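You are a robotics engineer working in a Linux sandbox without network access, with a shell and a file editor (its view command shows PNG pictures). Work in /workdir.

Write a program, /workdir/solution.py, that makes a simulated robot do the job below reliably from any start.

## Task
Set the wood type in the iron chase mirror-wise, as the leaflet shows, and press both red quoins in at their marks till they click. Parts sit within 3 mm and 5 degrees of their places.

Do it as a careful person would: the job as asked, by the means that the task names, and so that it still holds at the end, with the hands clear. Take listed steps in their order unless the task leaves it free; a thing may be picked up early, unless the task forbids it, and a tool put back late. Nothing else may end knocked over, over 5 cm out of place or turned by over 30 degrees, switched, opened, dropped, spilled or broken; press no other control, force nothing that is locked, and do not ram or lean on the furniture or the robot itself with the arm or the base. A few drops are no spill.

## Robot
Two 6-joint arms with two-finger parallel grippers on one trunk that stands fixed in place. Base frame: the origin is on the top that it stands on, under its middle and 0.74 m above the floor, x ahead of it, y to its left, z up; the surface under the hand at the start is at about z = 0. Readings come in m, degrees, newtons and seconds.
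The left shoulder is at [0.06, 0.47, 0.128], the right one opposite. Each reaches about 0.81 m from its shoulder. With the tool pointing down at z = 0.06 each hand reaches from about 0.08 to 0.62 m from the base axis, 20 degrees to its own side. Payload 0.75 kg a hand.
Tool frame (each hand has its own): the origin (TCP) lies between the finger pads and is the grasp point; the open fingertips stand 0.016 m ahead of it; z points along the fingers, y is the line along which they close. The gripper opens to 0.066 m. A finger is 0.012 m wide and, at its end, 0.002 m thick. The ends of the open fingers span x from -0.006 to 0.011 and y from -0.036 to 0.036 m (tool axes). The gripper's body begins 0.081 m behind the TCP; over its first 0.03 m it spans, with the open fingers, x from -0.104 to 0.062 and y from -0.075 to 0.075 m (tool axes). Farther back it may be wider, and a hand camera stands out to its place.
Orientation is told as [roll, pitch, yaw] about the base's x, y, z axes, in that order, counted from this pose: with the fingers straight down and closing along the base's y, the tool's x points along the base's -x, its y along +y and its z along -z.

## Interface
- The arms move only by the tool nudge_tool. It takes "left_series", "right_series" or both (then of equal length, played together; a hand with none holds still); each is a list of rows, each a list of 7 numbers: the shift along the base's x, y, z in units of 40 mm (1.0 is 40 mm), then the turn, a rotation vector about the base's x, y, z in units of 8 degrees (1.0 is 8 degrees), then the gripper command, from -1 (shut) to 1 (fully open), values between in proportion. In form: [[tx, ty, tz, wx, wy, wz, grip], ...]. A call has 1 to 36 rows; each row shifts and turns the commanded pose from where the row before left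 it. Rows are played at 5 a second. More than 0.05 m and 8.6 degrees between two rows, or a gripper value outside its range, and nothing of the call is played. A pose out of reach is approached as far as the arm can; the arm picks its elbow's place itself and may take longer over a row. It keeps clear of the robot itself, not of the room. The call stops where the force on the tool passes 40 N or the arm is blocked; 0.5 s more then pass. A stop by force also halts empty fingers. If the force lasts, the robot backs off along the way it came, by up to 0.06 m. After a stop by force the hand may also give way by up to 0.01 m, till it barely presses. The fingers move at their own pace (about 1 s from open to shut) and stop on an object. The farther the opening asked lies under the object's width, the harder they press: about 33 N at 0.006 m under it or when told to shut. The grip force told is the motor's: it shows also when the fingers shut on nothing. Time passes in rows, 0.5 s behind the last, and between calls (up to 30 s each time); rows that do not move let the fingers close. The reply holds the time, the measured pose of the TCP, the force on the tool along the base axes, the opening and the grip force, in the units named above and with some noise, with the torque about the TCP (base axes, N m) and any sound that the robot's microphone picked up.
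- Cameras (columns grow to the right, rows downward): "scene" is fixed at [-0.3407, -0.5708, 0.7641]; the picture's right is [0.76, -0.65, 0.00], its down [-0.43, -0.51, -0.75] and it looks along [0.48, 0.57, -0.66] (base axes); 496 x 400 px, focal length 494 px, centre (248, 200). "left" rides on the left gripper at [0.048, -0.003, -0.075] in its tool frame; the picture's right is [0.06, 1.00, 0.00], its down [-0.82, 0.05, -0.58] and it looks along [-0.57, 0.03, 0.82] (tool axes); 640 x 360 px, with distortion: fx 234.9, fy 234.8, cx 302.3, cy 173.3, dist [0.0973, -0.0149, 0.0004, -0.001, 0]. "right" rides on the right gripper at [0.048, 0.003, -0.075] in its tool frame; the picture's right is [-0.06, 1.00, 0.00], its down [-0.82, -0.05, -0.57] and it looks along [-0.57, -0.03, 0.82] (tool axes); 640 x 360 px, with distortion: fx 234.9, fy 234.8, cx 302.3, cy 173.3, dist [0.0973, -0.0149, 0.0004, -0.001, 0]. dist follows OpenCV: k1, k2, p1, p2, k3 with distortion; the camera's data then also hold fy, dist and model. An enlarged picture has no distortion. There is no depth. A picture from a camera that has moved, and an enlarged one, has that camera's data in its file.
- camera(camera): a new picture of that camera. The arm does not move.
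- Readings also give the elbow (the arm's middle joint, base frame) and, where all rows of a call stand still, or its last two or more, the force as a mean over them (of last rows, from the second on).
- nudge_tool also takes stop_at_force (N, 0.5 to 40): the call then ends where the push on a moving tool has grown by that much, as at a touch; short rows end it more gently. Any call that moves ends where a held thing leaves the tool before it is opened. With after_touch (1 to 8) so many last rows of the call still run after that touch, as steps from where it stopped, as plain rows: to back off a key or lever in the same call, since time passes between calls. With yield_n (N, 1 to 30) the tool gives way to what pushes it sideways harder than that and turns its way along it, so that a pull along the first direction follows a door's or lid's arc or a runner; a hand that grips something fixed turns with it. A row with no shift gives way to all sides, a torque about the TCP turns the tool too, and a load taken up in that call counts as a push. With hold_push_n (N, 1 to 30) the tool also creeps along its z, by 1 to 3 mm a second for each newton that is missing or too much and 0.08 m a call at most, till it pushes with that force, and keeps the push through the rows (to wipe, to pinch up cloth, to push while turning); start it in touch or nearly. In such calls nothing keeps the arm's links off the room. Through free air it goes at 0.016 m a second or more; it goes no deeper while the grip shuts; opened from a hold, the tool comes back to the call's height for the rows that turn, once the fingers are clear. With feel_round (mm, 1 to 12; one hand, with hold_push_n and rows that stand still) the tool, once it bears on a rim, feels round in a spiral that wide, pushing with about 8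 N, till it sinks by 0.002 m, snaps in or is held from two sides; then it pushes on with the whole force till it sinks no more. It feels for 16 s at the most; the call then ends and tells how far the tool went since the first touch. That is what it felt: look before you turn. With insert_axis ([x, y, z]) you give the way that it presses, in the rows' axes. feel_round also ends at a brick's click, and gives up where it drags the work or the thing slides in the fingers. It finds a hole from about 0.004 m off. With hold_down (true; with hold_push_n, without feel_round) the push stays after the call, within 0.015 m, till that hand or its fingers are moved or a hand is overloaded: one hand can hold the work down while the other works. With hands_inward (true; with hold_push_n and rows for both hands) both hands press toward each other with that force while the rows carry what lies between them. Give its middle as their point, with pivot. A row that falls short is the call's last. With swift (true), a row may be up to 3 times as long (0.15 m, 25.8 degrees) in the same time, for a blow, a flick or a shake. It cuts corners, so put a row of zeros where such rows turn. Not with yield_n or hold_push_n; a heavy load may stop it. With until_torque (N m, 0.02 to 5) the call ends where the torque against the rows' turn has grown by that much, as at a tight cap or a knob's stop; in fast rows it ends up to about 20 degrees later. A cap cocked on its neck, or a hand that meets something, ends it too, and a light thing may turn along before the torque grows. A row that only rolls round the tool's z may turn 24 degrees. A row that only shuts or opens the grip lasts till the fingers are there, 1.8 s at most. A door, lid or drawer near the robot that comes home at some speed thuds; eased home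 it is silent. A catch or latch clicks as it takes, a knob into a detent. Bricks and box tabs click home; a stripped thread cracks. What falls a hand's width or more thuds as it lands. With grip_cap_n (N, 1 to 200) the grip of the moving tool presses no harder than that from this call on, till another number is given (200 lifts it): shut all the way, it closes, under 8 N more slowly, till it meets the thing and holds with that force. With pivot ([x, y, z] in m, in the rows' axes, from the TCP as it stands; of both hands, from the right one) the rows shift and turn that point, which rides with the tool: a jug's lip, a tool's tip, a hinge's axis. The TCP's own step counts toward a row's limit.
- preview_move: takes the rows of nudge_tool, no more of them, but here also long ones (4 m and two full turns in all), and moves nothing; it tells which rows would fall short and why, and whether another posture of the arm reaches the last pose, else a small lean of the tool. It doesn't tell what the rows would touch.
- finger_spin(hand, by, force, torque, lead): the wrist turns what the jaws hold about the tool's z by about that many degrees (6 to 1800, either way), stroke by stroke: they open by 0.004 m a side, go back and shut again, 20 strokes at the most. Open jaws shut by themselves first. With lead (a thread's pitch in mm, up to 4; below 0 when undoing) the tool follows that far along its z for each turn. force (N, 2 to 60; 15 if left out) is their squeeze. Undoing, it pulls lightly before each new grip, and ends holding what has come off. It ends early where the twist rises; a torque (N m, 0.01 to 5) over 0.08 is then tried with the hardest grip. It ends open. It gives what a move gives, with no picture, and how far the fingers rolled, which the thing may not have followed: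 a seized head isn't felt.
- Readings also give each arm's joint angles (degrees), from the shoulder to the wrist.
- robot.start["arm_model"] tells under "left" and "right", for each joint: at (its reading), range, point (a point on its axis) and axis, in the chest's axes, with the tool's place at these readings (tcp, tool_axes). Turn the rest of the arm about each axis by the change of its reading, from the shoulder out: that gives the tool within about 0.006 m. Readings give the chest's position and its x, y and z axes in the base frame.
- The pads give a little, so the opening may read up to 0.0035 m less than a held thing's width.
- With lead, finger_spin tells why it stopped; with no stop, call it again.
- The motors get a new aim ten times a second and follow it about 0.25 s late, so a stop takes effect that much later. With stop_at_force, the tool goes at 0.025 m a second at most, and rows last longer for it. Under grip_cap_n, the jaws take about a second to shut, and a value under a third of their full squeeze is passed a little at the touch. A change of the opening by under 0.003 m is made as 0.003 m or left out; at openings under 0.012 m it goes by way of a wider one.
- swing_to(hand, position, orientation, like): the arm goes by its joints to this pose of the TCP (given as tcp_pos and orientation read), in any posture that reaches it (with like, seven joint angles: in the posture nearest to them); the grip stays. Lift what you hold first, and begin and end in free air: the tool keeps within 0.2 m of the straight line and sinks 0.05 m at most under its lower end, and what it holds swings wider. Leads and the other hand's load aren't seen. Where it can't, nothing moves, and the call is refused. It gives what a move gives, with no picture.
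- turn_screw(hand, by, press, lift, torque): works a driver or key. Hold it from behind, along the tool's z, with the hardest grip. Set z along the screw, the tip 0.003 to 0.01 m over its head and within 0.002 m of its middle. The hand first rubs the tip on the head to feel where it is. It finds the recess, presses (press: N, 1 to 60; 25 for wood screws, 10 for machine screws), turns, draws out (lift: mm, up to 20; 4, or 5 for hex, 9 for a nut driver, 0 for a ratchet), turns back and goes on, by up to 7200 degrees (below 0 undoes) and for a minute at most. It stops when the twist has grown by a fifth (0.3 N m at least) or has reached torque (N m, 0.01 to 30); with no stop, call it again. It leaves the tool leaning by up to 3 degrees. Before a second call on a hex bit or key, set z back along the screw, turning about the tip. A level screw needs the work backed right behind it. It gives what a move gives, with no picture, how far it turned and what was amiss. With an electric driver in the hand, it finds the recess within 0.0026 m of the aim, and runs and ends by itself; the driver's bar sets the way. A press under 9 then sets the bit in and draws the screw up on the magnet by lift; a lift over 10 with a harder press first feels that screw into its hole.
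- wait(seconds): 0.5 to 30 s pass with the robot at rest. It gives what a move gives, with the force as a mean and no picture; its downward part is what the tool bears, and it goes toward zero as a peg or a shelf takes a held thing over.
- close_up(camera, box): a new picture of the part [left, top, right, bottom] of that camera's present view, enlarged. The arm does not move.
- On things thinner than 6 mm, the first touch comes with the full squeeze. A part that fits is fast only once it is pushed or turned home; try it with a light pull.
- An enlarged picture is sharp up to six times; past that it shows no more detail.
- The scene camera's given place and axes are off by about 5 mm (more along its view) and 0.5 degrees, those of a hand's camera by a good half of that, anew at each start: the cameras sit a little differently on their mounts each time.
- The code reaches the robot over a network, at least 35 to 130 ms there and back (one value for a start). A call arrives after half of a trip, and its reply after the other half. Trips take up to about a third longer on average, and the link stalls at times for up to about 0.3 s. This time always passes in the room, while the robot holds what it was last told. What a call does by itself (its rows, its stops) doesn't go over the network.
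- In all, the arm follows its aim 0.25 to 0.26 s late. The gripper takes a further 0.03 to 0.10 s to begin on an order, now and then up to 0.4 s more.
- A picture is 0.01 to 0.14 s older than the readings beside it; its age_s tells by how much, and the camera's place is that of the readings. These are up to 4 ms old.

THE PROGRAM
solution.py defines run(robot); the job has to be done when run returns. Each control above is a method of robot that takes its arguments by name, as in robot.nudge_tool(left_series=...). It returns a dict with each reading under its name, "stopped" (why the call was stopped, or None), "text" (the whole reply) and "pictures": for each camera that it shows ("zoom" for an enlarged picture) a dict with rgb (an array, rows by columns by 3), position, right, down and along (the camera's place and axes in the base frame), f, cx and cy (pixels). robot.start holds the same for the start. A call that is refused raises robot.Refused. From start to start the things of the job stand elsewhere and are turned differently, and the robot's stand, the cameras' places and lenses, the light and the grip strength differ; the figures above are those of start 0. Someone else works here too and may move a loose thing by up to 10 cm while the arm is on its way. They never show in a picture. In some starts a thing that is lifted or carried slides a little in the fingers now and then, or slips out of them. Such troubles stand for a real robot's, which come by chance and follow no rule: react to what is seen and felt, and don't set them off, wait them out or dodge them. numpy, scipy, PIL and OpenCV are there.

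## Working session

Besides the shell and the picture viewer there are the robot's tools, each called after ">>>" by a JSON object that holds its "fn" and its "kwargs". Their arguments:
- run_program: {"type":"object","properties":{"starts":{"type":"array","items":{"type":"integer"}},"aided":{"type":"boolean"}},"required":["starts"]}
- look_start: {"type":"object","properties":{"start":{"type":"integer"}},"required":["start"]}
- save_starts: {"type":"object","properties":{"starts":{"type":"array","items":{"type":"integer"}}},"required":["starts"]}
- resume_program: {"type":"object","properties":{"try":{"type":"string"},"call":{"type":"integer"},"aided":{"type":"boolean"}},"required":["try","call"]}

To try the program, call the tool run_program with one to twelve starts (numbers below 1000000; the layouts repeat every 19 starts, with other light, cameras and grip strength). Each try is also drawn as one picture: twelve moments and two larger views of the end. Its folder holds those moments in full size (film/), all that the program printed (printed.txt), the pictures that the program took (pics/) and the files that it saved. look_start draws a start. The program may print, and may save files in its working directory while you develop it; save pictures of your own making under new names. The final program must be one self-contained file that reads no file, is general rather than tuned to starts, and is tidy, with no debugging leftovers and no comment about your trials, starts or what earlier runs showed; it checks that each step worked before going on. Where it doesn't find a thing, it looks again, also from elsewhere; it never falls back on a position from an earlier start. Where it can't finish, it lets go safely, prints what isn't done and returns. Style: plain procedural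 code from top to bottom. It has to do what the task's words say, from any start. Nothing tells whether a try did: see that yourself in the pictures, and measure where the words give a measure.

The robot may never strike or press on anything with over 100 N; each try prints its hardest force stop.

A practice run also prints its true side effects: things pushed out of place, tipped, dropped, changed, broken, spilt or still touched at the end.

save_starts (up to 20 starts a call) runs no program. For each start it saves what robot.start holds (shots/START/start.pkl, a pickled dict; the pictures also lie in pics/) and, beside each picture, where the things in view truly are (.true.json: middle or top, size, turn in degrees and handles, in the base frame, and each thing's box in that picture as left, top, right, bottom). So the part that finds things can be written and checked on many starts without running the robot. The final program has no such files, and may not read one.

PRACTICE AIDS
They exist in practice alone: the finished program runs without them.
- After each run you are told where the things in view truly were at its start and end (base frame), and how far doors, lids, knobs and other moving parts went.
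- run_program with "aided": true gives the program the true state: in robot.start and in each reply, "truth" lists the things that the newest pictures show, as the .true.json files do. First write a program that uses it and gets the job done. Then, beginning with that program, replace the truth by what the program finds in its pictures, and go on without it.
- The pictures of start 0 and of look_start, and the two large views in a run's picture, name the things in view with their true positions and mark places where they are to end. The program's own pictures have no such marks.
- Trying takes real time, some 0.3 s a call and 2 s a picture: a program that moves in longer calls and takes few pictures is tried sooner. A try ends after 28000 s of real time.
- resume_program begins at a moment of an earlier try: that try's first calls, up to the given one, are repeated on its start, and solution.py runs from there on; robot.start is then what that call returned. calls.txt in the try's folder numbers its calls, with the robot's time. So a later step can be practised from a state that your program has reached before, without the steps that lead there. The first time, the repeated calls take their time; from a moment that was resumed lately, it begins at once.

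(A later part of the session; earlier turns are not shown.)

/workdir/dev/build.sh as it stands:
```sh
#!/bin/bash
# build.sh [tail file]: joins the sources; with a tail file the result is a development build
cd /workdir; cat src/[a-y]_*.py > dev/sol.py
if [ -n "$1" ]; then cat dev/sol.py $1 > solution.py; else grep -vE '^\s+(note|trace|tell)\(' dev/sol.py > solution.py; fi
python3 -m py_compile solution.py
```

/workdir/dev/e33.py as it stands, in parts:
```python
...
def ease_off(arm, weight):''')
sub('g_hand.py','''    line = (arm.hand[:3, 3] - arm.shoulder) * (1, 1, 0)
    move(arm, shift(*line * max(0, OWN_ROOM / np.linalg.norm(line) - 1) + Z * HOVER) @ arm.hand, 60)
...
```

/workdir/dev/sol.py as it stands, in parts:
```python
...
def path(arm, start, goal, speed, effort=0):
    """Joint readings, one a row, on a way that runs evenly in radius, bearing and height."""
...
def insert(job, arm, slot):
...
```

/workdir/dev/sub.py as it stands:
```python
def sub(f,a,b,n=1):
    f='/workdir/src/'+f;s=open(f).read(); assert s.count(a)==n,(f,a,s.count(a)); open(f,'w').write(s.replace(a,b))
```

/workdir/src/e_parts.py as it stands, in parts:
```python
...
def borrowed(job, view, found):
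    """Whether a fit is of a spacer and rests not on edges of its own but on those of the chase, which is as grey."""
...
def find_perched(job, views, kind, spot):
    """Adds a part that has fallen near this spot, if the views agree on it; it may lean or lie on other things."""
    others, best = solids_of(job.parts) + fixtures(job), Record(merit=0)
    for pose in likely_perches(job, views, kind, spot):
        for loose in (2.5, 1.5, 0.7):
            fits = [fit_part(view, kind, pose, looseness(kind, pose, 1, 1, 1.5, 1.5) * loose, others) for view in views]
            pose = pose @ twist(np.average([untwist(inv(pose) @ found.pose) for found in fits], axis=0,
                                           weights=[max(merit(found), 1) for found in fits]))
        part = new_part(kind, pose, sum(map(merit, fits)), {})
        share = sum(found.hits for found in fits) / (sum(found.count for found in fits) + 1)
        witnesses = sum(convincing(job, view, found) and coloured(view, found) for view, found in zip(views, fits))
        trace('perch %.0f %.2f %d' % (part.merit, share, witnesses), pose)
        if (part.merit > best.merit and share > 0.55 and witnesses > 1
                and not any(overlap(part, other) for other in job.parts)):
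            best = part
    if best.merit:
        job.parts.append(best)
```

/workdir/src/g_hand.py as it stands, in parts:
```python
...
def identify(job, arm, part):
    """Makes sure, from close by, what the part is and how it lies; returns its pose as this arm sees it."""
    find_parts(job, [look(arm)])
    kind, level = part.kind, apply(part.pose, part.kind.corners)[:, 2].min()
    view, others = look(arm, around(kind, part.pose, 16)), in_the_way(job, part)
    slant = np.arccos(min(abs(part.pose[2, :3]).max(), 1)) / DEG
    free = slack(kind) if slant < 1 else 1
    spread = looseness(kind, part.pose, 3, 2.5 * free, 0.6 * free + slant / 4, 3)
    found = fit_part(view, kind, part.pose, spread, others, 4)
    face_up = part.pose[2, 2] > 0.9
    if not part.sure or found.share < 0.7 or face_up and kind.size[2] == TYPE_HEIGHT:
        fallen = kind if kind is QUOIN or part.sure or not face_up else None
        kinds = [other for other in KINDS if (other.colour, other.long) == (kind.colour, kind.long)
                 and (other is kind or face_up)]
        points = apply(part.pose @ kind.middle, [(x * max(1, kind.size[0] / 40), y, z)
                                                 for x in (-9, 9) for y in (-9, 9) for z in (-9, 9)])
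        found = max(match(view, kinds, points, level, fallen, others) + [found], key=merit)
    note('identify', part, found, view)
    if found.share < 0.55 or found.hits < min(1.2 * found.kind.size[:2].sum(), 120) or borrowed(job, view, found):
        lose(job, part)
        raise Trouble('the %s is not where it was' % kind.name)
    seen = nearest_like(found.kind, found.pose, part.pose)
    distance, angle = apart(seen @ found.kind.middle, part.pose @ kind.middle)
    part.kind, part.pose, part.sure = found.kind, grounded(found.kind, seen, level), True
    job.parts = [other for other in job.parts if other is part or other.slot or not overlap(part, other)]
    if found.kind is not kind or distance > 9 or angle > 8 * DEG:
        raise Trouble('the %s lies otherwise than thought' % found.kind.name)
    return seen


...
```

```bash
cd /workdir; dev/build.sh; cat dev/r40.py; echo ------; cat dev/r41.py; echo ------; cat dev/r42.py; echo -----; cat dev/t13.py; cat dev/drop.json; echo; cat dev/t17.py; cat dev/lg.sh
```

```text
import sys,json,glob,types,time;sys.path.insert(0,'/workdir/dev')
import numpy as np,cv2,hooks,dbg
import sol;from sol import *
G=vars(sol)
for k in ('note','trace','tell'): G[k]=lambda *a,**k:None
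def six(T): return ' '.join('%.1f'%v for v in untwist(T)/(1,1,1,DEG,DEG,DEG))
def pic(run,n):
    f=glob.glob(f'/workdir/runs/{run}/pics/{n:03d}_*.png')[0]
    p=json.load(open(f[:-3]+'json'));p['rgb']=cv2.imread(f)[:,:,::-1].copy();return p
def load():
    job=dbg.restore(G,'/workdir/runs/060_start7014/jobs/0322.pkl',None)
    job.parts=[p for p in job.parts if p.kind is not NARROW];job.arms[0].width=66
    return job
if __name__=='__main__':
    job=load();arm=job.arms[0]
    for ns in ((366,368,372,374,376,378),(395,397,400,402,404,407),(412,414,417,420,422,424),(429,431,434,437,439,441)):
        job=load();arm=job.arms[0]
        views=[new_view(arm,pic('059_start7014',n)) for n in ns]
        for level in (0,FLOOR):
            n=len(job.parts);find_parts(job,views,NARROW,level)
            print(ns[0],level,[(p.kind.name,six(p.pose),round(p.merit)) for p in job.parts[n:]])
------
import sys,pickle,glob;sys.path.insert(0,'/workdir/dev')
from r40 import *
def cases(run):
    out=[]
    with open(f'/workdir/runs/{run}/cases.pkl','rb') as f:
        while True:
            try: out.append(pickle.load(f))
            except Exception: return out
if __name__=='__main__':
  for d in sorted(glob.glob('/workdir/runs/0[45]*_start*')):
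    run=d.split('/')[-1]
    try: b=pickle.load(open(d+'/bearings.pkl','rb'));cs=cases(run)
    except Exception: continue
    for c in cs:
        if c['what']=='identify' and 'spacer' in c['kind']:
            p=(inv(b['chase'])@c['pose'])[:3,3]
            if abs(p[0])<115 and abs(p[1])<155: print(run,c['n'],c['kind'],round(c['share'],2),p.round())
------
import sys,pickle,glob;sys.path.insert(0,'/workdir/dev')
from r41 import *
def own(job,view,found,tol=2.0):
    pixels,normals=across(view,found.pose,found.marks)
    theirs,crossing=across(view,job.chase,visible_marks(view,CHASE,job.chase))
    scale=view.focal[0]/np.linalg.norm(found.pose[:3,3]-view.camera[:3,3])
    near=np.linalg.norm(pixels[:,None]-theirs,axis=2)<(tol+0.5)*scale
    free=~(near&(abs(normals@crossing.T)>0.985)).any(1)
    clear=np.where((found.marks[:,2:]@found.pose[2,:3]).max(1)<0.7,0.2,1)*free
    return 'share %.2f hits %.0f | own %.2f hits %.0f of %.0f'%(found.share,found.hits,found.hit@clear/(clear.sum()+1e-9),found.hit@clear,clear.sum())
if __name__=='__main__':
    job=load();arm=job.arms[0];ims=[]
    for n in (381,384,410,427,444,453,461,470,479,485,493):
        view=new_view(arm,pic('059_start7014',n));others=in_the_way(job,None)
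        hand=view.hand@shift(z=-HOVER-8);best=None
        for level in (0,FLOOR,FLOOR+WALL):
            pts=apply(hand,[(x,y,z) for x in(-9,9) for y in(-9,9) for z in(-9,9)])
            f=max(match(view,[NARROW],pts,level,NARROW,others),key=merit)
            print(n,level,six(inv(job.chase)@f.pose),own(job,view,f))
            if best is None or f.share>best.share: best=f
        ims.append(hooks.draw(sol,view,best,k=640/view.rgb.shape[1],mask=False))
    hooks.montage(ims,n=4,size=(480,270))
    for run,ns in (('043_start4102',(206,224,512)),('043_start4103',(363,)),('043_start4104',(387,)),('043_start4106',(270,)),('044_start4104',(196,))):
        L=hooks.read(run);b=pickle.load(open(f'/workdir/runs/{run}/bearings.pkl','rb'));job.chase=b['chase']
        for c in cases(run):
            if c['what']=='identify' and c['n'] in ns:
                a=next(a for a in job.arms if a.name==c['arm']);a.mount=c['mount'];a.width=c['width']
                view=new_view(a,list(hooks.unpack(L[c['n']][2])['pictures'].values())[0]);view.camera,view.hand=c['camera'],c['hand']
                k=next(k for k in KINDS if k.name==c['kind'])
                f=fit_part(view,k,c['pose'],looseness(k,c['pose'],1,1,.5,1),c['others'],2)
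                print(run,c['n'],own(job,view,f))
        del L
-----


import sys; sys.path.insert(0,'/workdir/dev')
import hooks, dbg, json
CFG=json.load(open('/workdir/dev/drop.json'))
def after_resume(job):
    for _ in range(CFG['steps']):
        try:
            recover(job)
            if not next_step(job): break
        except Trouble: pass
dbg.attach(globals(), resume=lambda robot: CFG['job'])
{"job":"/workdir/runs/054_start6049/jobs/0645.pkl","steps":5}



import sys; sys.path.insert(0,'/workdir/dev')
import hooks, dbg
_insert=insert;_S=Record(rng=None)
def insert(job,arm,slot):
    slots=[s for st in job.stages for s in st.slots];k=[s is slot for s in slots].index(True)
    if _S.rng is None:
        _S.rng=np.random.default_rng(int(abs(job.chase[0,3])*1000));_S.todo={1,7}
    if k in _S.todo:
        _S.todo.remove(k);part=arm.load.part
        for _ in range(50):
            x,y,yaw,h=_S.rng.uniform((-85,-30,-35,32),(50,125,35,45))
            hand=job.chase@shift(x,y,h)@turn(Z*yaw*DEG)@shift(*-slot.home[:3,3])@slot.home@arm.load.grip
            if awkwardness(arm,hand)<2: break
        travel(job,arm,hand);set_jaws(arm,66);part.pose,arm.load=arm.hand@inv(arm.load.grip),None
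        move(arm,shift(z=25)@arm.hand,60);lose(job,part)
        raise Trouble('DROP %s at %.0f %.0f %.0f'%(slot.kind.name,x,y,yaw))
    _insert(job,arm,slot)
dbg.attach(globals())
#!/bin/bash
# lg.sh run from to
awk -v a=$2 -v b=$3 '{n=substr($1,2,length($1)-2)+0; if(n>=a&&n<=b) print}' /workdir/runs/$1/dbg.txt | sed 's/     / /; s/letter //; s/share //; s/strain/st/' | cut -c1-${4:-135}
```

```bash
cd /workdir; for s in 6104 6105; do echo == $s; ls runs/062_start$s | head; ls runs/062_start$s/jobs | tail -30 | tr '\n' ' '; grep -n -iE "drop|perch|trouble|identify.*spacer|Not done" runs/062_start$s/printed.txt | cut -c1-170 | head -70; done
```

```text
== 6104
bearings.pkl
calls.txt
cases.pkl
dbg.txt
film
film.png
fit
jobs
log.pkl
pics
0112.pkl 0137.pkl 0149.pkl 0182.pkl 0207.pkl 0232.pkl 0258.pkl 0283.pkl 0307.pkl 0332.pkl 0341.pkl 0343.pkl 0347.pkl 0373.pkl 0464.pkl 0540.pkl 1:[149] Trouble: DROP wide spacer at -1 106 30
2:[346] Trouble: the narrow spacer is not where it was
3:[373] Trouble: DROP narrow spacer at 35 5 24
4:[464] Trouble: no hand can get at the narrow spacer
5:[540] Trouble: the narrow spacer is nowhere to be seen
6:[540] Trouble: the narrow spacer is nowhere to be seen
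7:[540] Trouble: the narrow spacer is nowhere to be seen
8:[540] Trouble: the narrow spacer is nowhere to be seen
9:[540] Trouble: the narrow spacer is nowhere to be seen
10:[540] Trouble: the narrow spacer is nowhere to be seen
11:[540] Trouble: the narrow spacer is nowhere to be seen
12:[540] Trouble: the narrow spacer is nowhere to be seen
13:[540] Trouble: the narrow spacer is nowhere to be seen
14:[547] Not done: the letter S is not in its place; the narrow spacer is not in its place; the letter S is not in its place; the letter T is not in its place; the letter
== 6105
bearings.pkl
calls.txt
cases.pkl
dbg.txt
film
film.png
fit
jobs
log.pkl
pics
0112.pkl 0137.pkl 0151.pkl 0184.pkl 0210.pkl 0235.pkl 0262.pkl 0289.pkl 0316.pkl 0344.pkl 0354.pkl 0357.pkl 0370.pkl 0387.pkl 0557.pkl 0577.pkl 0595.pkl 0608.pkl 1:[151] Trouble: DROP wide spacer at -66 -7 -26
2:[370] Trouble: DROP narrow spacer at -0 39 2
3:[387] Trouble: the narrow spacer is not where it was
4:[557] Trouble: the narrow spacer is not where it was
5:[577] Trouble: the narrow spacer is not where it was
6:[595] Trouble: the narrow spacer is not where it was
7:[608] Trouble: the narrow spacer is nowhere to be seen
8:[608] Trouble: the narrow spacer is nowhere to be seen
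9:[608] Trouble: the narrow spacer is nowhere to be seen
10:[608] Trouble: the narrow spacer is nowhere to be seen
11:[608] Trouble: the narrow spacer is nowhere to be seen
12:[608] Trouble: the narrow spacer is nowhere to be seen
13:[608] Trouble: the narrow spacer is nowhere to be seen
14:[613] Not done: the narrow spacer is not in its place; the letter S is not in its place; the letter T is not in its place; the letter N is not in its place; the letter
```

```bash
cd /workdir; dev/lg.sh 062_start6105 368 392 170; echo ....; dev/lg.sh 062_start6105 550 610 170 | head -40; echo; dev/lg.sh 062_start6104 372 470 170 | head -50; grep -n "def hits\|found.hits\|hits=" src/c_see.py; sed -n '/^def fit(/,/^def search/p' src/c_see.py
```

```text
[370] !! Trouble: DROP narrow spacer at -0 39 2
[384] perch 67 0.51 0 331.5 7.5 35.6 3.6 4.1 -90.1
[384] perch 68 0.51 0 331.5 7.4 35.7 3.8 -3.2 89.5
[384] perch 68 0.51 0 331.6 14.5 44.2 73.0 73.0 -66.9
[384] perch 71 0.52 0 331.5 -1.5 42.9 -65.1 65.5 71.8
[384] perch 122 0.58 0 327.1 7.9 31.5 6.6 -6.3 92.9
[384] perch 114 0.57 0 327.7 -1.3 38.4 -65.6 61.4 74.6
[384] perch 123 0.58 0 327.1 7.9 31.5 6.0 6.6 -86.6
[384] perch 104 0.58 0 327.1 14.6 40.6 72.4 75.9 -62.8
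[384] perch 224 0.93 2 276.2 -12.3 32.2 70.7 -68.2 -69.6
[384] perch 214 0.91 2 268.4 -20.3 31.9 1.0 -125.3 -128.6
[384] perch 224 0.94 2 260.2 -12.5 32.1 69.8 69.1 70.8
[384] perch 214 0.91 2 268.1 -4.3 32.3 91.5 0.5 0.7
[384] perch 70 0.52 0 313.3 9.4 44.1 -164.5 1.3 70.4
[384] perch 62 0.51 0 313.0 9.6 32.8 -66.1 -0.3 166.7
[384] perch 70 0.52 0 301.8 9.8 33.0 0.9 46.0 -1.3
[384] narrow spacer 260.2 -12.5 32.1 69.8 69.1 70.8 right cost 13.6 grip 0.0 8.0 8.0 -49.0 49.0 80.0 via 65.9 -280.7 0.0 -0.0 -0.0 -115.8 t 1157
[387] identify narrow spacer 0.92 n 64 st 0.3 | 268.6 -20.5 32.8 1.4 -126.7 -126.7
[387] !! Trouble: the narrow spacer is not where it was
....
[553] narrow spacer 275.4 -13.2 33.0 69.5 -68.6 -68.6 left cost 12.7 grip 0.0 8.0 8.0 -42.1 42.1 82.7 via 156.8 204.0 0.0 0.0 0.0 120.5 t 1530
[557] identify narrow spacer 0.93 n 73 st 0.4 | 275.2 -13.4 31.6 69.6 -68.4 -68.3
[557] !! Trouble: the narrow spacer is not where it was
[572] narrow spacer 276.1 -12.6 33.0 -68.9 -69.6 69.4 left cost 12.7 grip 0.0 -8.0 8.0 42.1 42.1 -82.7 via 471.7 114.9 0.0 -0.0 -0.0 -177.9 t 1591
[577] identify narrow spacer 0.92 n 70 st 0.4 | 275.1 -13.2 32.4 -68.4 -70.4 70.2
[577] !! Trouble: the narrow spacer is not where it was
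[592] narrow spacer 260.3 -12.8 33.0 -69.7 68.2 -68.1 right cost 13.7 grip 0.0 -8.0 8.0 49.0 49.0 -80.0 via 69.4 103.7 0.0 0.0 0.0 56.8 t 1656
[595] identify narrow spacer 0.88 n 64 st 0.1 | 276.1 -12.5 33.3 69.7 -68.6 -68.6
[595] !! Trouble: the narrow spacer is not where it was
[608] !! Trouble: the narrow spacer is nowhere to be seen
[608] !! Trouble: the narrow spacer is nowhere to be seen
[608] !! Trouble: the narrow spacer is nowhere to be seen
[608] !! Trouble: the narrow spacer is nowhere to be seen
[608] !! Trouble: the narrow spacer is nowhere to be seen
[608] !! Trouble: the narrow spacer is nowhere to be seen
[608] !! Trouble: the narrow spacer is nowhere to be seen
[610] chase  0.82 n 276 st 0.3 | 0.9 0.3 -1.0 -0.1 -0.2 -0.0
[610] place & 0.77 n 375 st 3.8 | 40.0 68.2 0.6 0.3 0.4 -89.9
[610] place wide spacer 0.94 n 95 st 0.2 | 39.9 37.3 0.1 0.1 -0.1 -90.1
[610] place S 0.71 n 320 st 3.3 | 40.1 11.6 0.5 0.6 -0.1 -90.2
[610] place T 0.76 n 274 st 3.6 | 40.2 -14.3 0.5 0.5 -0.4 -89.9
[610] place O 0.76 n 333 st 2.2 | 40.2 -42.3 0.2 0.6 -0.1 -89.9
[610] place P 0.76 n 264 st 4.9 | 40.2 -72.0 0.7 -0.0 -0.6 -89.9

[373] !! Trouble: DROP narrow spacer at 35 5 24
[386] perch 337 0.95 1 323.5 59.0 35.4 -1.2 0.3 114.0
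[386] perch 337 0.95 1 323.5 59.0 35.4 -0.3 -1.1 -65.9
[386] perch 328 0.93 1 320.1 66.6 43.8 50.8 77.8 -51.5
[386] perch 328 0.93 1 326.6 52.0 44.2 -87.7 56.7 85.6
[386] perch 339 0.94 1 323.3 59.0 35.6 -0.9 -0.6 -66.2
[386] perch 328 0.93 1 320.0 66.6 43.9 50.6 78.2 -52.1
[386] perch 340 0.94 1 323.3 59.0 35.6 -0.7 1.0 113.8
[386] perch 328 0.93 1 326.5 51.9 44.3 -87.3 57.3 85.9
[386] perch 335 0.94 1 323.6 59.0 35.3 -1.7 -0.1 114.4
[386] perch 335 0.95 1 323.7 59.0 35.3 0.2 -1.7 -65.6
[386] perch 326 0.93 1 326.7 52.0 44.1 -88.3 56.0 85.3
[386] perch 101 0.57 0 327.4 34.2 45.3 73.1 70.9 -64.8
[386] perch 122 0.59 0 327.6 26.7 36.8 1.6 -4.9 90.5
[386] perch 326 0.93 1 320.1 66.5 43.7 50.9 77.4 -50.7
[386] perch 129 0.65 0 326.7 12.9 43.6 -71.2 70.9 65.2
[464] !! Trouble: no hand can get at the narrow spacer
198:            return Record(pose=T, share=0.0, hits=0.0, count=0.0, strain=0.0, marks=marks)
215:    return Record(pose=guess @ twist(spread @ z), share=hit @ clear / clear.sum(), hits=hit @ clear,
220:    return found.hits - 0.4 * found.count - found.strain
def fit(view, model, guess, spread, reaches=(8, 4, 2), others=(), start=None):
    """Lays the model's edges on the picture's, from a guess that may be off by the spread.

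    Gives the pose, the visible marks, which of them found an edge, and the share and the number of those.
    """
    z = np.zeros(spread.shape[1]) if start is None else start
    for reach in reaches:
        T = guess @ twist(spread @ z)
        marks = visible_marks(view, model, T, others)
        if len(marks) < 6:
            return Record(pose=T, share=0.0, hits=0.0, count=0.0, strain=0.0, marks=marks)
        pixels, normals = across(view, T, marks)
        places, power = nearby_edges(view, pixels, normals, reach)

        def drift(pose):
            return ((project(view, apply(inv(view.camera) @ pose, marks[:, 0])) - pixels) * normals).sum(1)

        J = np.stack([drift(T @ twist(0.01 * column)) * 100 for column in spread.T], 1)
        scale = view.focal[0] / np.linalg.norm(apply(T, marks[:, 0]) - view.camera[:3, 3], axis=1).mean()
        for sigma in np.geomspace(0.6 * reach, max(1.1 if model.gleams else 0.5, 0.15 * reach, TRUENESS * scale), 6):
            gaps = places - drift(guess @ twist(spread @ z))[:, None]
            likely = power * np.exp(-0.5 * (gaps / sigma) ** 2)
            weights = likely / (likely.sum(1, keepdims=True) + 0.2) / (4 * sigma ** 2)
            z = z + np.linalg.solve(J.T @ (J * weights.sum(1)[:, None]) + np.eye(len(z)),
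                                    J.T @ (weights * gaps).sum(1) - z)
    hit = likely.max(1)
    clear = np.where(model.gleams & ((marks[:, 2:] @ T[2, :3]).max(1) < 0.7), 0.2, 1)
    return Record(pose=guess @ twist(spread @ z), share=hit @ clear / clear.sum(), hits=hit @ clear,
                  count=clear.sum(), strain=z @ z, marks=marks, hit=hit, clear=clear)


def merit(found):
    return found.hits - 0.4 * found.count - found.strain


def edge_maps(image, blur):
    """For eight directions: how near each pixel is to an edge that runs across that direction."""
    image = cv2.GaussianBlur(tones(image), (0, 0), 0.8)
    slopes = np.array([cv2.Sobel(image, -1, 1, 0), cv2.Sobel(image, -1, 0, 1)]) / 8
    gx, gy = np.take_along_axis(slopes, (slopes ** 2).sum(0).argmax(2)[None, ..., None], 3)[..., 0]
    power, angle = np.clip((np.hypot(gx, gy) - 0.6) / 1.8, 0, 1), np.arctan2(gy, gx)
    disc = cv2.getStructuringElement(cv2.MORPH_ELLIPSE, (2 * int(blur / 2) + 1,) * 2)
    return np.array([cv2.GaussianBlur(cv2.dilate(power * np.cos(angle - k * np.pi / 8) ** 16, disc), (0, 0), 0.6 * blur)
                     for k in range(8)])


def direction_index(normals):
    return np.round(np.arctan2(normals[..., 1], normals[..., 0]) / np.pi * 8).astype(int) % 8


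def search(view, model, guess, spread, blur=6, others=()):
```

```bash
cd /workdir; cat src/f_plan.py
```

```text
# ---------------------------------------------------------------- planning

HOVER = 45          # how far above its grip the hand comes and goes
PASSING = 36        # how far the jaws open when a part is passed from hand to hand
OWN_ROOM = 150      # how far from the axis of its own base an arm holds a lifted part at least
SIDE = 730          # how far the robot may go to either side of the chase, clear of the room's walls
DETOURS = (None, (480, 25), (400, 25), (320, 25), (400, 80), (280, 80), (480, 40, 18), (360, 80, 18))
FINGER_POINTS = np.array([(x, y, z) for z in (0, 5, 10, 16, 23, 32, 45, 60)
                          for x in np.linspace(-5 - 0.36 * z, 5 + 0.2 * z, 3) for y in (0.1 * z, 2 + 0.45 * z)]
                         + [(27, 24, 61), (-32, 36, 75), (18, 30, 84)])
BODY_POINTS = np.array([(x, y * side, z) for side in (1, -1) for x, y, z in (
    (62, 21, 79), (75, 21, 98), (75, 21, 140), (25, 75, 97), (-35, 75, 97), (25, 75, 130), (-35, 75, 130),
    (-72, 45, 97), (-108, 18, 97), (-108, 18, 135), (30, 35, 190), (-30, 35, 190), (30, 30, 250), (-30, 30, 250))])


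def hand_points(opening):
    finger = FINGER_POINTS + Y * opening / 2
    return np.r_[finger, finger * (1, -1, 1), BODY_POINTS]


def stacked(solids):
    return np.array([np.resize(solid, (10, 4)) for solid in solids])


def clearance(points, solids):
    """For each point, how far it is from the nearest of the stacked solids at least."""
    return (solids[..., :3] @ points.T - solids[..., 3:]).max(1).min(0)


def room_without(job, part):
    """The solids that the hand has to keep off while it deals with this part."""
    sides = [prism(rect(-900, 900, y, y + 500), 0, 900, shift(y=job.chase[1, 3]))[0] for y in (SIDE, -SIDE - 500)]
    return stacked(solids_of(other for other in job.parts if other is not part) + grown([job.leaflet], 8) + sides
                   + [moved(job.chase, solid) for solid in CHASE.solids] + grown(TRUNK, 10))


def hand_room(hand, opening, room):
    points = apply(hand, hand_points(opening))
    body = len(BODY_POINTS)
    gaps = clearance(points, room)
    return min(gaps[:-body].min(), gaps[-body:].min() - 7, points[-body:, 2].min() - 7)


def trunk_room(hand, opening):
    return clearance(apply(hand, hand_points(opening)), stacked(TRUNK)).min()


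def awkwardness(arm, hand):
    """How badly a pose suits the arm; infinite where it is out of reach."""
    q = joints_to(arm, shift(z=HOVER) @ hand)
    if not in_range(arm, q, 4.5 * DEG):
        return np.inf
    _, _, elbow, _, pitch, roll = q / DEG
    excess = np.array([(55 - elbow) / 12, (35 - pitch) / 12, (pitch - 105) / 8, (abs(roll) - 145) / 12,
                       tilt_of(hand) / DEG / 22])
    return (excess.clip(0) ** 2).sum()


def cost_at(arm, hand, opening, room):
    cost = awkwardness(arm, hand)
    if cost == np.inf:
        return cost
    gap = hand_room(hand, opening, room)
    return cost + (max(0, 11 - gap) / 4) ** 2 if gap > 1 else np.inf


def route(job, arm, goal, detours):
    """The stops of a way through free air to the goal: drawn in, lifted and swung off the trunk as need be."""
    room = room_without(job, arm.load and arm.load.part)

    def gap(hand):
        gaps = [hand_room(hand, arm.opening if arm.load is None else arm.width, room)]
        if arm.load:
            points = apply(hand @ inv(arm.load.grip), part_points(arm.load.part.kind))
            gaps += [clearance(points, room).min(), points[:, 2].min()]
        return min(gaps)

    def ease(hand):
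        spare = trunk_room(hand, arm.width)
        midway = min(apart(hand, end)[0] for end in (arm.hand, goal)) > 90
        return min(gap(hand), spare / 30) if midway and spare < 30 else gap(hand)

    def drawn_in(hand, reach, lift, swing=0):
        line = (hand[:3, 3] - arm.shoulder) * (1, 1, 0)
        radius = np.linalg.norm(line)
        swung = shift(*arm.shoulder) @ turn(Z * arm.side * swing * DEG) @ shift(*-arm.shoulder)
        return swung @ shift(*line * (np.clip(radius, 240, reach) / radius - 1) + Z * lift) @ hand

    enough = min(9, gap(arm.hand) - 1, gap(goal) - 1)
    best = (-np.inf, [goal])
    for detour in detours:
        stops = [drawn_in(hand, *detour) for hand in (arm.hand, goal) if detour] + [goal]
        if all(within_reach(arm, stop) for stop in stops):
            least = min(ease(hand_at(arm, q)) for start, end in zip([arm.hand] + stops, stops)
                        for q in path(arm, start, end, 70))
            if least >= enough:
                return stops
            best = max(best, (least, stops), key=lambda one: one[0])
    return best[1]


def go_round(job, arm, goal):
    """Takes the hand to the goal through free air; after a way that has failed, by a wider one."""
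    stops = route(job, arm, goal, DETOURS[arm.setbacks % len(DETOURS):])
    arm.setbacks += 1
    for stop in stops:
        move(arm, stop, 120 if arm.load else 200)
    arm.setbacks = 0


def travel(job, arm, goal):
    """Takes the hand to the goal, once the other hand is out of the way."""
    for other in job.arms:
        if other is not arm and apart(other.hand, station(other, *REST))[0] > 30:
            go_round(job, other, station(other, *REST))
    go_round(job, arm, goal)


def allowed(arm, hand, opening):
    """Whether the robot, which keeps clear of itself, lets the hand go there."""
    if trunk_room(hand, opening) > 40:
        return True
    line = (hand[:3, 3] - arm.shoulder) * (1, 1, 0)
    stops = [shift(*line * (300 / np.linalg.norm(line) - 1) + Z * 90) @ hand, shift(z=HOVER) @ hand, hand]
    aims = [tool_at(arm, q) for start, end in zip([arm.hand] + stops, stops) for q in path(arm, start, end, 500)]
    rows = [row[:6] + [2 * opening / OPEN - 1] for row in rows_for(arm, aims, 10)]
    return 'short' not in arm.robot.preview_move(**{arm.name + '_series': rows})['text']


def span(kind, grip):
    """The part's width between the jaws."""
    return abs(grip[:3, 1]) @ kind.size


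def open_for(kind, grip):
    return min(span(kind, grip) + 14, OPEN)


def setting_grips(kind):
    """The grips (the hand in the part's frame) with which a part can go into the chase."""
    height = 14 if kind is QUOIN else kind.size[2] / 2 - 0.5
    leans = (0, 10, -10) + (20, -20) * (kind is not QUOIN and kind is not THICK)
    return [shift(z=height + 0.04 * abs(lean)) @ turn(Z * yaw) @ turn(Y * lean * DEG)
            for yaw in (0, np.pi) for lean in leans]


def lies_flat(kind, pose):
    """Whether the part is a reglet on its side, which one hand alone cannot stand up."""
    return kind.long and abs(pose[2, 2]) < 0.5


def moving_grips(kind, pose, depth):
    """The grips, this far below its top at the most, with which a part can be lifted from wherever it lies."""
    grips = []
    up = nearest_axis(pose[2, :3])
    half = abs(up) @ kind.size / 2
    height, leans = max(2 * half - depth, half, 7.5), (0, 15, -15, -27, 38, -36, 47)
    if lies_flat(kind, pose):
        height, leans = 3, leans[:3]
    for jaws in (X, Y, Z, -X, -Y, -Z):
        if abs(jaws) @ kind.size < 50 and jaws @ up == 0:
            square = shift(*up * (height - half)) @ kind.middle
            square[:3, :3] = np.c_[np.cross(jaws, up), jaws, up]
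            grips += [square @ turn(Y * lean * DEG) for lean in leans]
    return grips


def uprightness(kind, pose):
    """The part's pose, told in that one of its like-looking ways which stands most upright."""
    return max((pose @ half for half in kind.turns), key=lambda T: round(T[2, 2], 3))


def free_rests(job, kind, room, count, up):
    """Poses on free table in which a part could be put down, each with a cost for being cramped.

    The part either keeps this one of its directions up, or is turned a quarter toward upright.
    """
    faces = [turn(axis * np.pi / 2) for axis in (0 * X, X, -X, Y, -Y, 2 * Y)]
    now = max(faces, key=lambda face: face[2, :3] @ up)
    faces = [grounded(kind, face @ inv(kind.middle)) for face in faces
             if face is now or 0.5 < face[2, 2] - now[2, 2] < 1.5]
    points = part_points(kind)
    for _ in range(12 * count):
        x, y, yaw = job.dice.uniform(30, 480), job.dice.normal(0, 170), job.dice.uniform(-np.pi, np.pi)
        pose = upright(x, y, 0, yaw) @ faces[job.dice.integers(len(faces))]
        corners = apply(pose, points)
        gap = clearance(corners, room).min()
        if gap > 12 and corners[:, 0].min() > 0 and abs(y) < 450:
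            yield pose, (max(0, 28 - gap) / 10) ** 2
            count -= 1
            if not count:
                return


def endings_for(job, kind, place, tilt=0, failed=()):
    """The arms and grips that can hold a part at this place in the chase, also when tilted; the best first."""
    outside = stacked(grown([job.leaflet], 15) + grown(TRUNK, 32))
    endings = []
    for arm in job.arms:
        for grip in setting_grips(kind):
            cost = (cost_at(arm, job.chase @ place @ grip, span(kind, grip) + 5, outside)
                    + awkwardness(arm, job.chase @ turn(-X * tilt) @ place @ grip))
            endings += [(cost + distrust(failed, arm, grip), arm, grip, half) for half in kind.turns[:2]]
    return sorted(endings, key=lambda ending: ending[0])


def distrust(failed, arm, grip):
    """A cost for an arm and a grip with which more than one of these steps has failed."""
    return 5 * max(0, sum(step.arm is arm and apart(step.grip, grip)[1] < 3 * DEG for step in failed) - 1)


def plan(job, part, endings, failed):
    """The next step for a part: an arm, a grip, and a pose on the table if it has to be put down on its way."""
    kind = part.kind
    part.pose = uprightness(kind, part.pose)
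    room = room_without(job, part)

    def straight_in(pose, ask):
        best = Record(cost=np.inf)
        for cost, arm, grip, half in endings if pose[2, 2] > 0.98 else ():
            if cost < best.cost:
                hand, opening = pose @ half @ grip, open_for(kind, grip)
                cost += cost_at(arm, hand, opening, room)
                if cost < best.cost and (allowed(arm, hand, opening) if ask else trunk_room(hand, opening) > 32):
                    best = Record(cost=cost, arm=arm, grip=grip, opening=opening, half=half, rest=None)
        return best

    def outlook(pose):
        if pose[2, 2] > 0.98:
            return min(straight_in(pose, False).cost, 25 + abs(pose[1, 3]) / 40)
        righting = [cost_at(arm, pose @ grip, open_for(kind, grip), room) for grip in moving_grips(kind, pose, 13)
                    if tilt_of(grip) < tilt_of(pose) - 25 * DEG for arm in job.arms]
        return 32 - 20 * pose[2, 2] + min(righting + [18])

    best = straight_in(part.pose, True)
    if best.cost < 6:
        return best
    for spare, depth, brush in ((14, 13, 0), (7, 8, 0), (5, 7, 2)):
        picks = [(cost_at(arm, part.pose @ grip, span(kind, grip) + spare, room - (0, 0, 0, brush))
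                  + distrust(failed, arm, grip), arm, grip)
                 for arm in job.arms for grip in moving_grips(kind, part.pose, depth)]
        picks = [(cost, arm, grip) for cost, arm, grip in sorted(picks, key=lambda pick: pick[0])
                 if cost < np.inf and allowed(arm, part.pose @ grip, span(kind, grip) + spare)]
        if picks and lies_flat(kind, part.pose):
            cost, arm, grip = picks[0]
            return Record(cost=cost, arm=arm, grip=grip, opening=span(kind, grip) + spare, half=np.eye(4), rest=None)
        rests = [(cramp + 5 + outlook(pose), pose)
                 for pose, cramp in free_rests(job, kind, room, 400 * bool(picks), part.pose[2, :3])]
        for ahead, pose in sorted(rests, key=lambda rest: rest[0]):
            for cost, arm, grip in picks:
                if cost + ahead >= best.cost:
                    break
                put = way_down(arm, kind, grip, pose, room)
                if cost + ahead + put.cost < best.cost:
                    best = Record(cost=cost + ahead + put.cost, arm=arm, grip=grip, opening=span(kind, grip) + spare,
                                  half=np.eye(4), rest=put)
        if best.cost < np.inf:
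            return best
    part.barred = True
    raise Trouble('no hand can get at the %s' % kind.name)


def way_down(arm, kind, grip, pose, room):
    """How to let go of a part so that it comes to lie in this pose; it may tip the last few degrees."""
    best = Record(cost=np.inf)
    lean = np.arctan2(-(pose @ grip)[2, 0], (pose @ grip)[2, 2]) / DEG
    if abs((pose @ grip)[2, 1]) > 0.1:
        return best
    for tip in (0, 8, 15) if abs(lean) > 30 else (0,):
        if -40 < lean - tip * np.sign(lean) < 52:
            release = grounded(kind, pose @ grip @ turn(-Y * tip * np.sign(lean) * DEG) @ inv(grip))
            hand, opening = release @ grip, open_for(kind, grip)
            cost = cost_at(arm, hand, opening, room) + (tip / 10) ** 2
            if cost < best.cost and trunk_room(hand, opening) > 32:
                best = Record(cost=cost, pose=pose, release=release)
    return best


def meeting(job, giver, taker):
    """Where, over free table, a reglet is best held out edge up, and the two grips: a hand on either slope of it."""
    kind, room = giver.load.part.kind, room_without(job, giver.load.part)
    helds = [half @ giver.load.grip for half in kind.turns if (half @ giver.load.grip)[1, 2] > 0.5]
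    grips = [shift(60 * end, 0, 5) @ turn(Y * end * 20 * DEG) @ turn(Z * yaw) for end in (1, -1) for yaw in (0, np.pi)]
    best = Record(cost=np.inf)
    for rest, cramp in free_rests(job, kind, room, 400, Z):
        pose = shift(z=70) @ rest @ turn(X * np.pi / 4)
        for held, grip in ((held, grip) for held in helds for grip in grips):
            wrists = apply(pose @ held, PALM * Z) - apply(pose @ grip, PALM * Z)
            if giver.side * wrists[1] > 120 and held[0, 2] * grip[0, 3] < 5:
                cost = cramp + sum(cost_at(arm, pose @ hand, PASSING, room) + 50 * (trunk_room(pose @ hand, OPEN) < 50)
                                   for arm, hand in ((giver, held), (taker, grip)))
                if cost < best.cost:
                    best = Record(cost=cost, pose=pose, held=held, grip=grip)
    if best.cost == np.inf:
        raise Trouble('there is no room to pass the %s from hand to hand' % kind.name)
    return best
```

```bash
cd /workdir; cp -r src src_v13; python3 - <<'E'
import sys; sys.path.insert(0,'dev')
from sub import sub
sub('g_hand.py', """    if found.share < 0.55 or found.hits < min(1.2 * found.kind.size[:2].sum(), 120) or borrowed(job, view, found):
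""", """    enough = 45 if found.share > 0.85 else min(1.2 * found.kind.size[:2].sum(), 120)
    if found.share < 0.55 or found.hits < enough or borrowed(job, view, found):
""")
sub('e_parts.py', "share > 0.55 and witnesses > 1\n", "share > 0.55 and witnesses > (0 if share > 0.85 else 1)\n")
E
echo '{"job":"/workdir/runs/062_start6105/jobs/0370.pkl","steps":4}' > dev/drop.json; dev/build.sh dev/t13.py; cat dev/dbg.py | head -90
```

```text
"""Development logging: wraps run() and gives note/trace/tell."""
import hooks,numpy as np,cv2,types,pickle,time,os,traceback,builtins
def save(G,job,path):
    class P(pickle.Pickler):
        def persistent_id(s,o):
            if isinstance(o,(hooks.Recorder,hooks.Replay)): return 'robot'
            if isinstance(o,Exception): return 'view'
            if isinstance(o,types.SimpleNamespace):
                if hasattr(o,'turns'): return o.name
                if hasattr(o,'tones') or hasattr(o,'hit'): return 'view'
    job.n=job.arms[0].robot.n
    with open(path,'wb') as f: P(f).dump((job,[(a.lens.focal,a.lens.centre,a.lens.dist) for a in job.arms]))
def restore(G,path,robot):
    kinds={k.name:k for k in G['KINDS']}
    class U(pickle.Unpickler):
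        def persistent_load(s,i): return robot if i=='robot' else None if i=='view' else kinds[i]
    job,lenses=U(open(path,'rb')).load();job.views=[]
    for a,(f,c,d) in zip(job.arms,lenses): a.lens=types.SimpleNamespace(focal=f,centre=c,dist=d,rgb=np.zeros((360,640,3),np.uint8))
    for a in job.arms: a.setbacks=getattr(a,'setbacks',0)
    return job
def attach(G,replay=None,resume=None):
    S=types.SimpleNamespace(**G);DEG=G['DEG'];st=types.SimpleNamespace(robot=None,t0=time.time(),f=None,job=None,im=None,key=None)
    def log(*a):
        print('[%d]'%st.robot.n,*a,file=st.f or None,flush=True)
    def six(T): return ' '.join('%.1f'%v for v in G['untwist'](T)/(1,1,1,DEG,DEG,DEG))
    def note(what,part,found,view,extra=None):
        s='%s %s share %.2f n %d strain %.1f'%(what,found.kind.name if hasattr(found,'kind') else '',found.share,len(found.marks),found.strain)
        if hasattr(found,'lead'): s+=' lead %.0f'%found.lead
        if what=='grip': s+=' | moved '+six(G['inv'](view.hand)@found.pose@view.arm.load.grip)+' | grip '+six(G['inv'](found.pose)@view.hand)+' w %.1f'%view.arm.width
        elif what=='chase': s+=' | '+six(G['inv'](st.job.chase)@found.pose)
        elif extra is not None: s+=' | '+six(extra)
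        else: s+=' | '+six(found.pose)
        log('   ',s)
        if st.f:
            os.makedirs('fit',exist_ok=True)
            key=(st.robot.n,id(view));st.im=hooks.draw(S,view,found,im=st.im if st.key==key else None,k=1280/view.rgb.shape[1]*0.625,mask=False);st.key=key
            cv2.imwrite('fit/%04d_%s.jpg'%(st.robot.n,what),st.im[:,:,::-1])
            job=st.job
            others=G['in_the_way'](job,part) if what in('identify','second','place') else G['solids_of'](job.parts) if what=='chase' else []
            pickle.dump(dict(what=what,n=st.robot.n,kind=found.kind.name if hasattr(found,'kind') else '',pose=found.pose,share=found.share,camera=view.camera,hand=view.hand,mount=view.arm.mount,width=view.arm.width,others=others,arm=view.arm.name),st.cases);st.cases.flush()
    def trace(what,T,arm=None):
        r=st.robot.last;log('   ',what,six(T),*([r.get(arm.name+'_wrist_force'),[l for l in r['text'].split('\n') if 'click' in l or 'sound' in l or 'hear' in l]] if arm else []))
    def tell(part,step):
        log(part.kind.name,six(part.pose),step.arm.name,'cost %.1f'%step.cost,'grip',six(step.grip),'' if step.rest is None else 'via '+six(step.rest.pose),'t %.0f'%(time.time()-st.t0))
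    def pr(*a):
        builtins.print('[%d]'%st.robot.n,*a)
        if st.f: log('!!',*a)
    G.update(job_chase=lambda arm: st.job.chase,note=note,trace=trace,tell=tell,print=pr)
    def tinit(s,*a): Exception.__init__(s,*a);pr('Trouble:',*a)
    G['Trouble'].__init__=tinit
    gb=G['get_bearings']
    def get_bearings(job,aside):
        st.job=job;gb(job,aside)
        if st.f: pickle.dump(dict(chase=job.chase,leaflet=job.leaflet,arms={a.name:(a.mount,a.offset) for a in job.arms},parts=[(p.kind.name,p.pose) for p in job.parts],n=st.robot.n),open('bearings.pkl','wb'))
        log('chase',six(job.chase),[np.round(a.offset/DEG,1) for a in job.arms],len(job.sightings))
        log([(p.kind.name.replace('letter ',''),*np.round(p.pose[:2,3]).astype(int).tolist()) for p in job.parts])
    G['get_bearings']=get_bearings
    ns=G['next_step']
    def next_step(job):
        st.job=job
        if st.f:
            os.makedirs('jobs',exist_ok=True);save(G,job,'jobs/%04d.pkl'%st.robot.n)
        return ns(job)
    G['next_step']=next_step
    run0=G['run']
    def run(robot):
        if replay: st.robot=robot
        else: st.robot=hooks.Recorder(robot);st.f=open('dbg.txt','w');st.cases=open('cases.pkl','wb')
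        try:
            if resume:
                job=st.job=restore(G,resume(robot),st.robot);st.robot.n=job.n
                (G.get('after_resume') or G['set_forme'])(job)
            else: run0(st.robot)
            for stage in st.job.stages:
                log('END',' | '.join('%s %s'%(s.kind.name.replace('letter ',''),'-' if s.part is None else ' '.join('%.1f'%v for v in (G['untwist'](G['inv'](s.home)@G['place_of'](st.job,s.part))/(1,1,1,DEG,DEG,DEG))[[1,0,2,5]])) for s in stage.slots))
        except hooks.End as e: pr('cut off',e)
        except Exception:
            traceback.print_exc();log(traceback.format_exc())
    G['run']=run
    return st
```

>>> {"fn": "resume_program", "kwargs": {"try": "062_start6105", "call": 370}}

```text
start 6105: the program ran to its end; ended at 957 s after 108 calls; force stops 0; side effects: none; picture: runs/063_start6105/film.png
truly, at the start (base frame, m): letter p block middle [0.458, -0.266, 0.012], turned -179.0 degrees; letter o block middle [0.176, 0.303, 0.012], turned -3.0 degrees; letter t block middle [0.252, -0.237, 0.012], turned -179.0 degrees; letter s block middle [0.447, 0.303, 0.012], turned 95.0 degrees; wide spacer middle [0.413, 0.37, 0.008], turned -107.0 degrees; ampersand block middle [0.069, -0.199, 0.012], turned -66.0 degrees; thin reglet middle [0.428, 0.182, 0.008], turned 63.0 degrees; letter p block middle [0.109, -0.092, 0.012], turned 138.0 degrees; letter r block middle [0.451, -0.346, 0.012], turned -142.0 degrees; letter i block middle [0.365, 0.298, 0.012], turned 78.0 degrees; letter n block middle [0.165, -0.266, 0.012], turned 104.0 degrees; letter t block middle [0.096, 0.257, 0.012], turned 26.0 degrees; letter s block middle [0.163, -0.175, 0.012], turned 61.0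 degrees; narrow spacer middle [0.319, 0.369, 0.008], turned -131.0 degrees; thick reglet middle [0.338, -0.294, 0.008], turned -76.0 degrees; wedge quoin middle [0.433, -0.048, 0.008], turned -132.0 degrees
truly, at the end (base frame, m): letter p block middle [0.325, -0.122, 0.024], turned -90.0 degrees; letter o block middle [0.325, -0.092, 0.024], turned 90.0 degrees; letter t block middle [0.325, -0.064, 0.024], turned -90.0 degrees; letter s block middle [0.269, 0.007, 0.024], turned -90.0 degrees; wide spacer middle [0.325, -0.013, 0.02], turned 90.0 degrees; ampersand block middle [0.325, 0.018, 0.024], turned -90.0 degrees; thin reglet middle [0.3, -0.05, 0.02], turned -90.0 degrees; letter p block middle [0.109, -0.092, 0.012], turned 138.0 degrees; letter r block middle [0.451, -0.346, 0.012], turned -142.0 degrees; letter i block middle [0.365, 0.298, 0.012], turned 78.0 degrees; letter n block middle [0.165, -0.266, 0.012], turned 104.0 degrees; letter t block middle [0.096, 0.257, 0.012], turned 26.0 degrees; letter s block middle [0.325, -0.039, 0.024], turned -90.0 degrees; narrow spacer middle [0.267, 0.028, 0.02], turned 90.0 degrees; thick reglet middle [0.338, -0.294, 0.008], turned -76.0 degrees; wedge quoin middle [0.433, -0.048, 0.008], turned -132.0 degrees
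[398] Trouble: the right arm was stopped: out of reach
```

```bash
cd /workdir; dev/lg.sh 063_start6105 380 480 150 | grep -v "perch\|chase " | head -40; echo '{"job":"/workdir/runs/062_start6104/jobs/0373.pkl","steps":4}' > dev/drop.json
```

```text
[384] narrow spacer 260.2 -12.6 32.3 69.6 69.3 71.3 right cost 13.6 grip 0.0 8.0 8.0 -49.0 49.0 80.0 via 65.9 -280.7 0.0 -0.0 -0.0 -115.8 t 608
[387] identify narrow spacer 0.88 n 64 st 0.2 | 260.3 -12.7 32.4 68.7 70.2 70.2
[389] second narrow spacer 0.80 n 64 st 0.2 | 259.9 -12.7 32.5 68.7 70.2 70.2
[393] grip narrow spacer 0.86 n 35 st 0.4 | moved 0.6 0.0 -0.7 -0.0 0.2 0.0 | grip 0.0 8.3 9.0 -48.9 48.9 80.0 w 15.2
[396] grip narrow spacer 0.92 n 35 st 0.0 | moved -0.1 -0.0 0.1 0.0 -0.0 0.0 | grip -0.0 8.2 8.9 -48.9 48.9 80.0 w 15.2
[398] !! Trouble: the right arm was stopped: out of reach
[401] grip narrow spacer 0.83 n 35 st 0.0 | moved -0.1 -0.0 -0.1 -0.0 -0.0 -0.1 | grip -0.0 8.4 8.8 -48.9 48.9 80.1 w 15.2
[406] narrow spacer 444.4 -227.4 21.0 68.3 -70.8 -70.8 right cost 12.7 grip 0.0 8.0 8.0 -42.1 42.1 82.7 via 203.9 133.8 0.0 0.0 0.0 115.3 t 663
[409] identify narrow spacer 0.90 n 164 st 0.4 | 443.8 -228.4 20.1 68.5 -70.3 -70.7
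[411] second narrow spacer 0.94 n 164 st 0.3 | 443.8 -228.6 19.7 68.4 -70.2 -70.7
[415] grip narrow spacer 0.96 n 61 st 0.1 | moved 0.2 -0.0 -0.3 -0.0 -0.2 0.0 | grip -0.0 6.9 8.9 -42.2 42.2 82.6 w 15.2
[421] grip narrow spacer 0.32 n 60 st 0.2 | moved 0.1 0.1 -0.3 -0.0 0.1 0.0 | grip 0.1 7.1 9.1 -42.1 42.2 82.6 w 15.2
[426] narrow spacer 203.8 134.2 0.0 0.0 0.0 115.3 left cost 0.0 grip 0.0 0.0 7.5 0.0 0.0 180.0  t 701
[430] identify narrow spacer 0.94 n 190 st 0.8 | 201.8 133.3 -0.9 -0.0 -0.2 -65.2
[432] second narrow spacer 0.94 n 190 st 0.1 | 201.7 133.2 -0.5 -0.1 -0.2 -65.2
[436] grip narrow spacer 0.89 n 143 st 0.4 | moved 0.0 0.0 -0.9 -0.0 0.1 0.1 | grip 0.5 0.0 9.0 0.3 0.0 179.9 w 41.0
[438] grip narrow spacer 0.88 n 141 st 0.0 | moved 0.0 0.0 0.1 -0.1 -0.1 -0.0 | grip 0.5 0.0 8.9 0.1 0.2 179.9 w 41.0
[444] low 4.0 -0.4 2.3 -0.0 -0.1 0.1
[445] left -0.1 0.5 0.8 -0.2 -0.1 -0.0
[446] down -0.4 0.2 -1.0 -0.1 -0.2 -0.0
[452] place narrow spacer 0.89 n 128 st 0.6 | -18.0 78.8 -0.1 -0.1 -0.1 -89.9
[452] S 450.9 306.6 0.4 -0.4 -0.9 94.8 left cost 0.0 grip 0.0 0.0 11.0 0.0 0.0 180.0  t 741
[456] identify S 0.82 n 391 st 1.1 | 449.9 305.2 -0.1 0.2 0.2 95.1
[458] second S 0.85 n 367 st 0.2 | 449.9 305.2 -0.4 0.1 0.3 95.0
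[464] grip S 0.88 n 283 st 0.4 | moved -0.0 0.0 -0.4 0.3 -0.5 0.0 | grip -0.4 0.0 12.0 -1.1 -0.4 180.0 w 41.0
[466] grip S 0.89 n 283 st 0.2 | moved 0.1 0.0 0.2 -0.0 0.3 0.2 | grip -0.3 0.0 11.8 -0.5 -0.4 179.8 w 41.0
[470] low 3.4 0.6 2.4 0.1 -0.1 -0.1
[471] left -0.9 2.2 0.8 -0.1 0.1 -0.0
[472] down -0.8 1.8 -0.1 0.1 -0.0 -0.0
[478] place S 0.89 n 327 st 2.1 | -16.9 56.9 0.5 0.2 -0.3 -90.1
[478] END & -0.2 0.2 0.0 0.0 | wide spacer -0.4 0.3 0.0 -0.1 | S -0.2 -0.1 0.0 -0.1 | T -0.0 -0.2 0.0 0.0 | O -0.1 -0.2 0.0 0.1 | P 0.0 -0.2 0.0 0.1 |
[478] END narrow spacer -7.8 -0.7 0.0 0.1 | S -6.7 -0.4 0.0 -0.1 | T - | N - | I - | R - | P -
[478] END thick reglet -
[478] END quoin - | quoin -
```

>>> {"fn": "resume_program", "kwargs": {"try": "062_start6104", "call": 373}}

```text
start 6104: the program ran to its end; ended at 949 s after 103 calls; force stops 0; side effects: none; picture: runs/064_start6104/film.png
truly, at the start (base frame, m): letter p block middle [0.223, -0.188, 0.012], turned 102.0 degrees; letter o block middle [0.253, 0.351, 0.012], turned 111.0 degrees; letter t block middle [0.369, -0.101, 0.012], turned -67.0 degrees; letter s block middle [0.061, 0.271, 0.012], turned 98.0 degrees; wide spacer middle [0.232, 0.272, 0.008], turned 72.0 degrees; ampersand block middle [0.418, 0.11, 0.012], turned -18.0 degrees; thin reglet middle [0.38, 0.316, 0.008], turned -93.0 degrees; letter p block middle [0.244, 0.536, 0.012], turned 77.0 degrees; letter r block middle [0.124, -0.024, 0.012], turned -13.0 degrees; letter i block middle [0.456, 0.244, 0.012], turned -125.0 degrees; letter n block middle [0.449, -0.059, 0.012], turned 56.0 degrees; letter t block middle [0.148, 0.115, 0.012], turned -70.0 degrees; letter s block middle [0.133, -0.175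, 0.012], turned -33.0 degrees; narrow spacer middle [0.334, 0.381, 0.008], turned 20.0 degrees; thick reglet middle [0.458, -0.222, 0.008], turned 44.0 degrees; wedge quoin middle [0.455, 0.175, 0.008], turned -154.0 degrees
truly, at the end (base frame, m): letter p block middle [0.325, -0.022, 0.024], turned -90.0 degrees; letter o block middle [0.325, 0.008, 0.024], turned -90.0 degrees; letter t block middle [0.325, 0.036, 0.024], turned -90.0 degrees; letter s block middle [0.265, 0.107, 0.024], turned -90.0 degrees; wide spacer middle [0.325, 0.088, 0.02], turned 90.0 degrees; ampersand block middle [0.325, 0.118, 0.024], turned -90.0 degrees; thin reglet middle [0.299, 0.05, 0.02], turned 90.0 degrees; letter p block middle [0.244, 0.536, 0.012], turned 77.0 degrees; letter r block middle [0.124, -0.024, 0.012], turned -13.0 degrees; letter i block middle [0.456, 0.244, 0.012], turned -125.0 degrees; letter n block middle [0.142, 0.06, 0.012], turned 149.0 degrees; letter t block middle [0.266, 0.081, 0.024], turned -90.0 degrees; letter s block middle [0.325, 0.062, 0.024], turned -90.0 degrees; narrow spacer middle [0.265, 0.128, 0.02], turned -90.0 degrees; thick reglet middle [0.458, -0.222, 0.008], turned 44.0 degrees; wedge quoin middle [0.455, 0.175, 0.008], turned -154.0 degrees
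```

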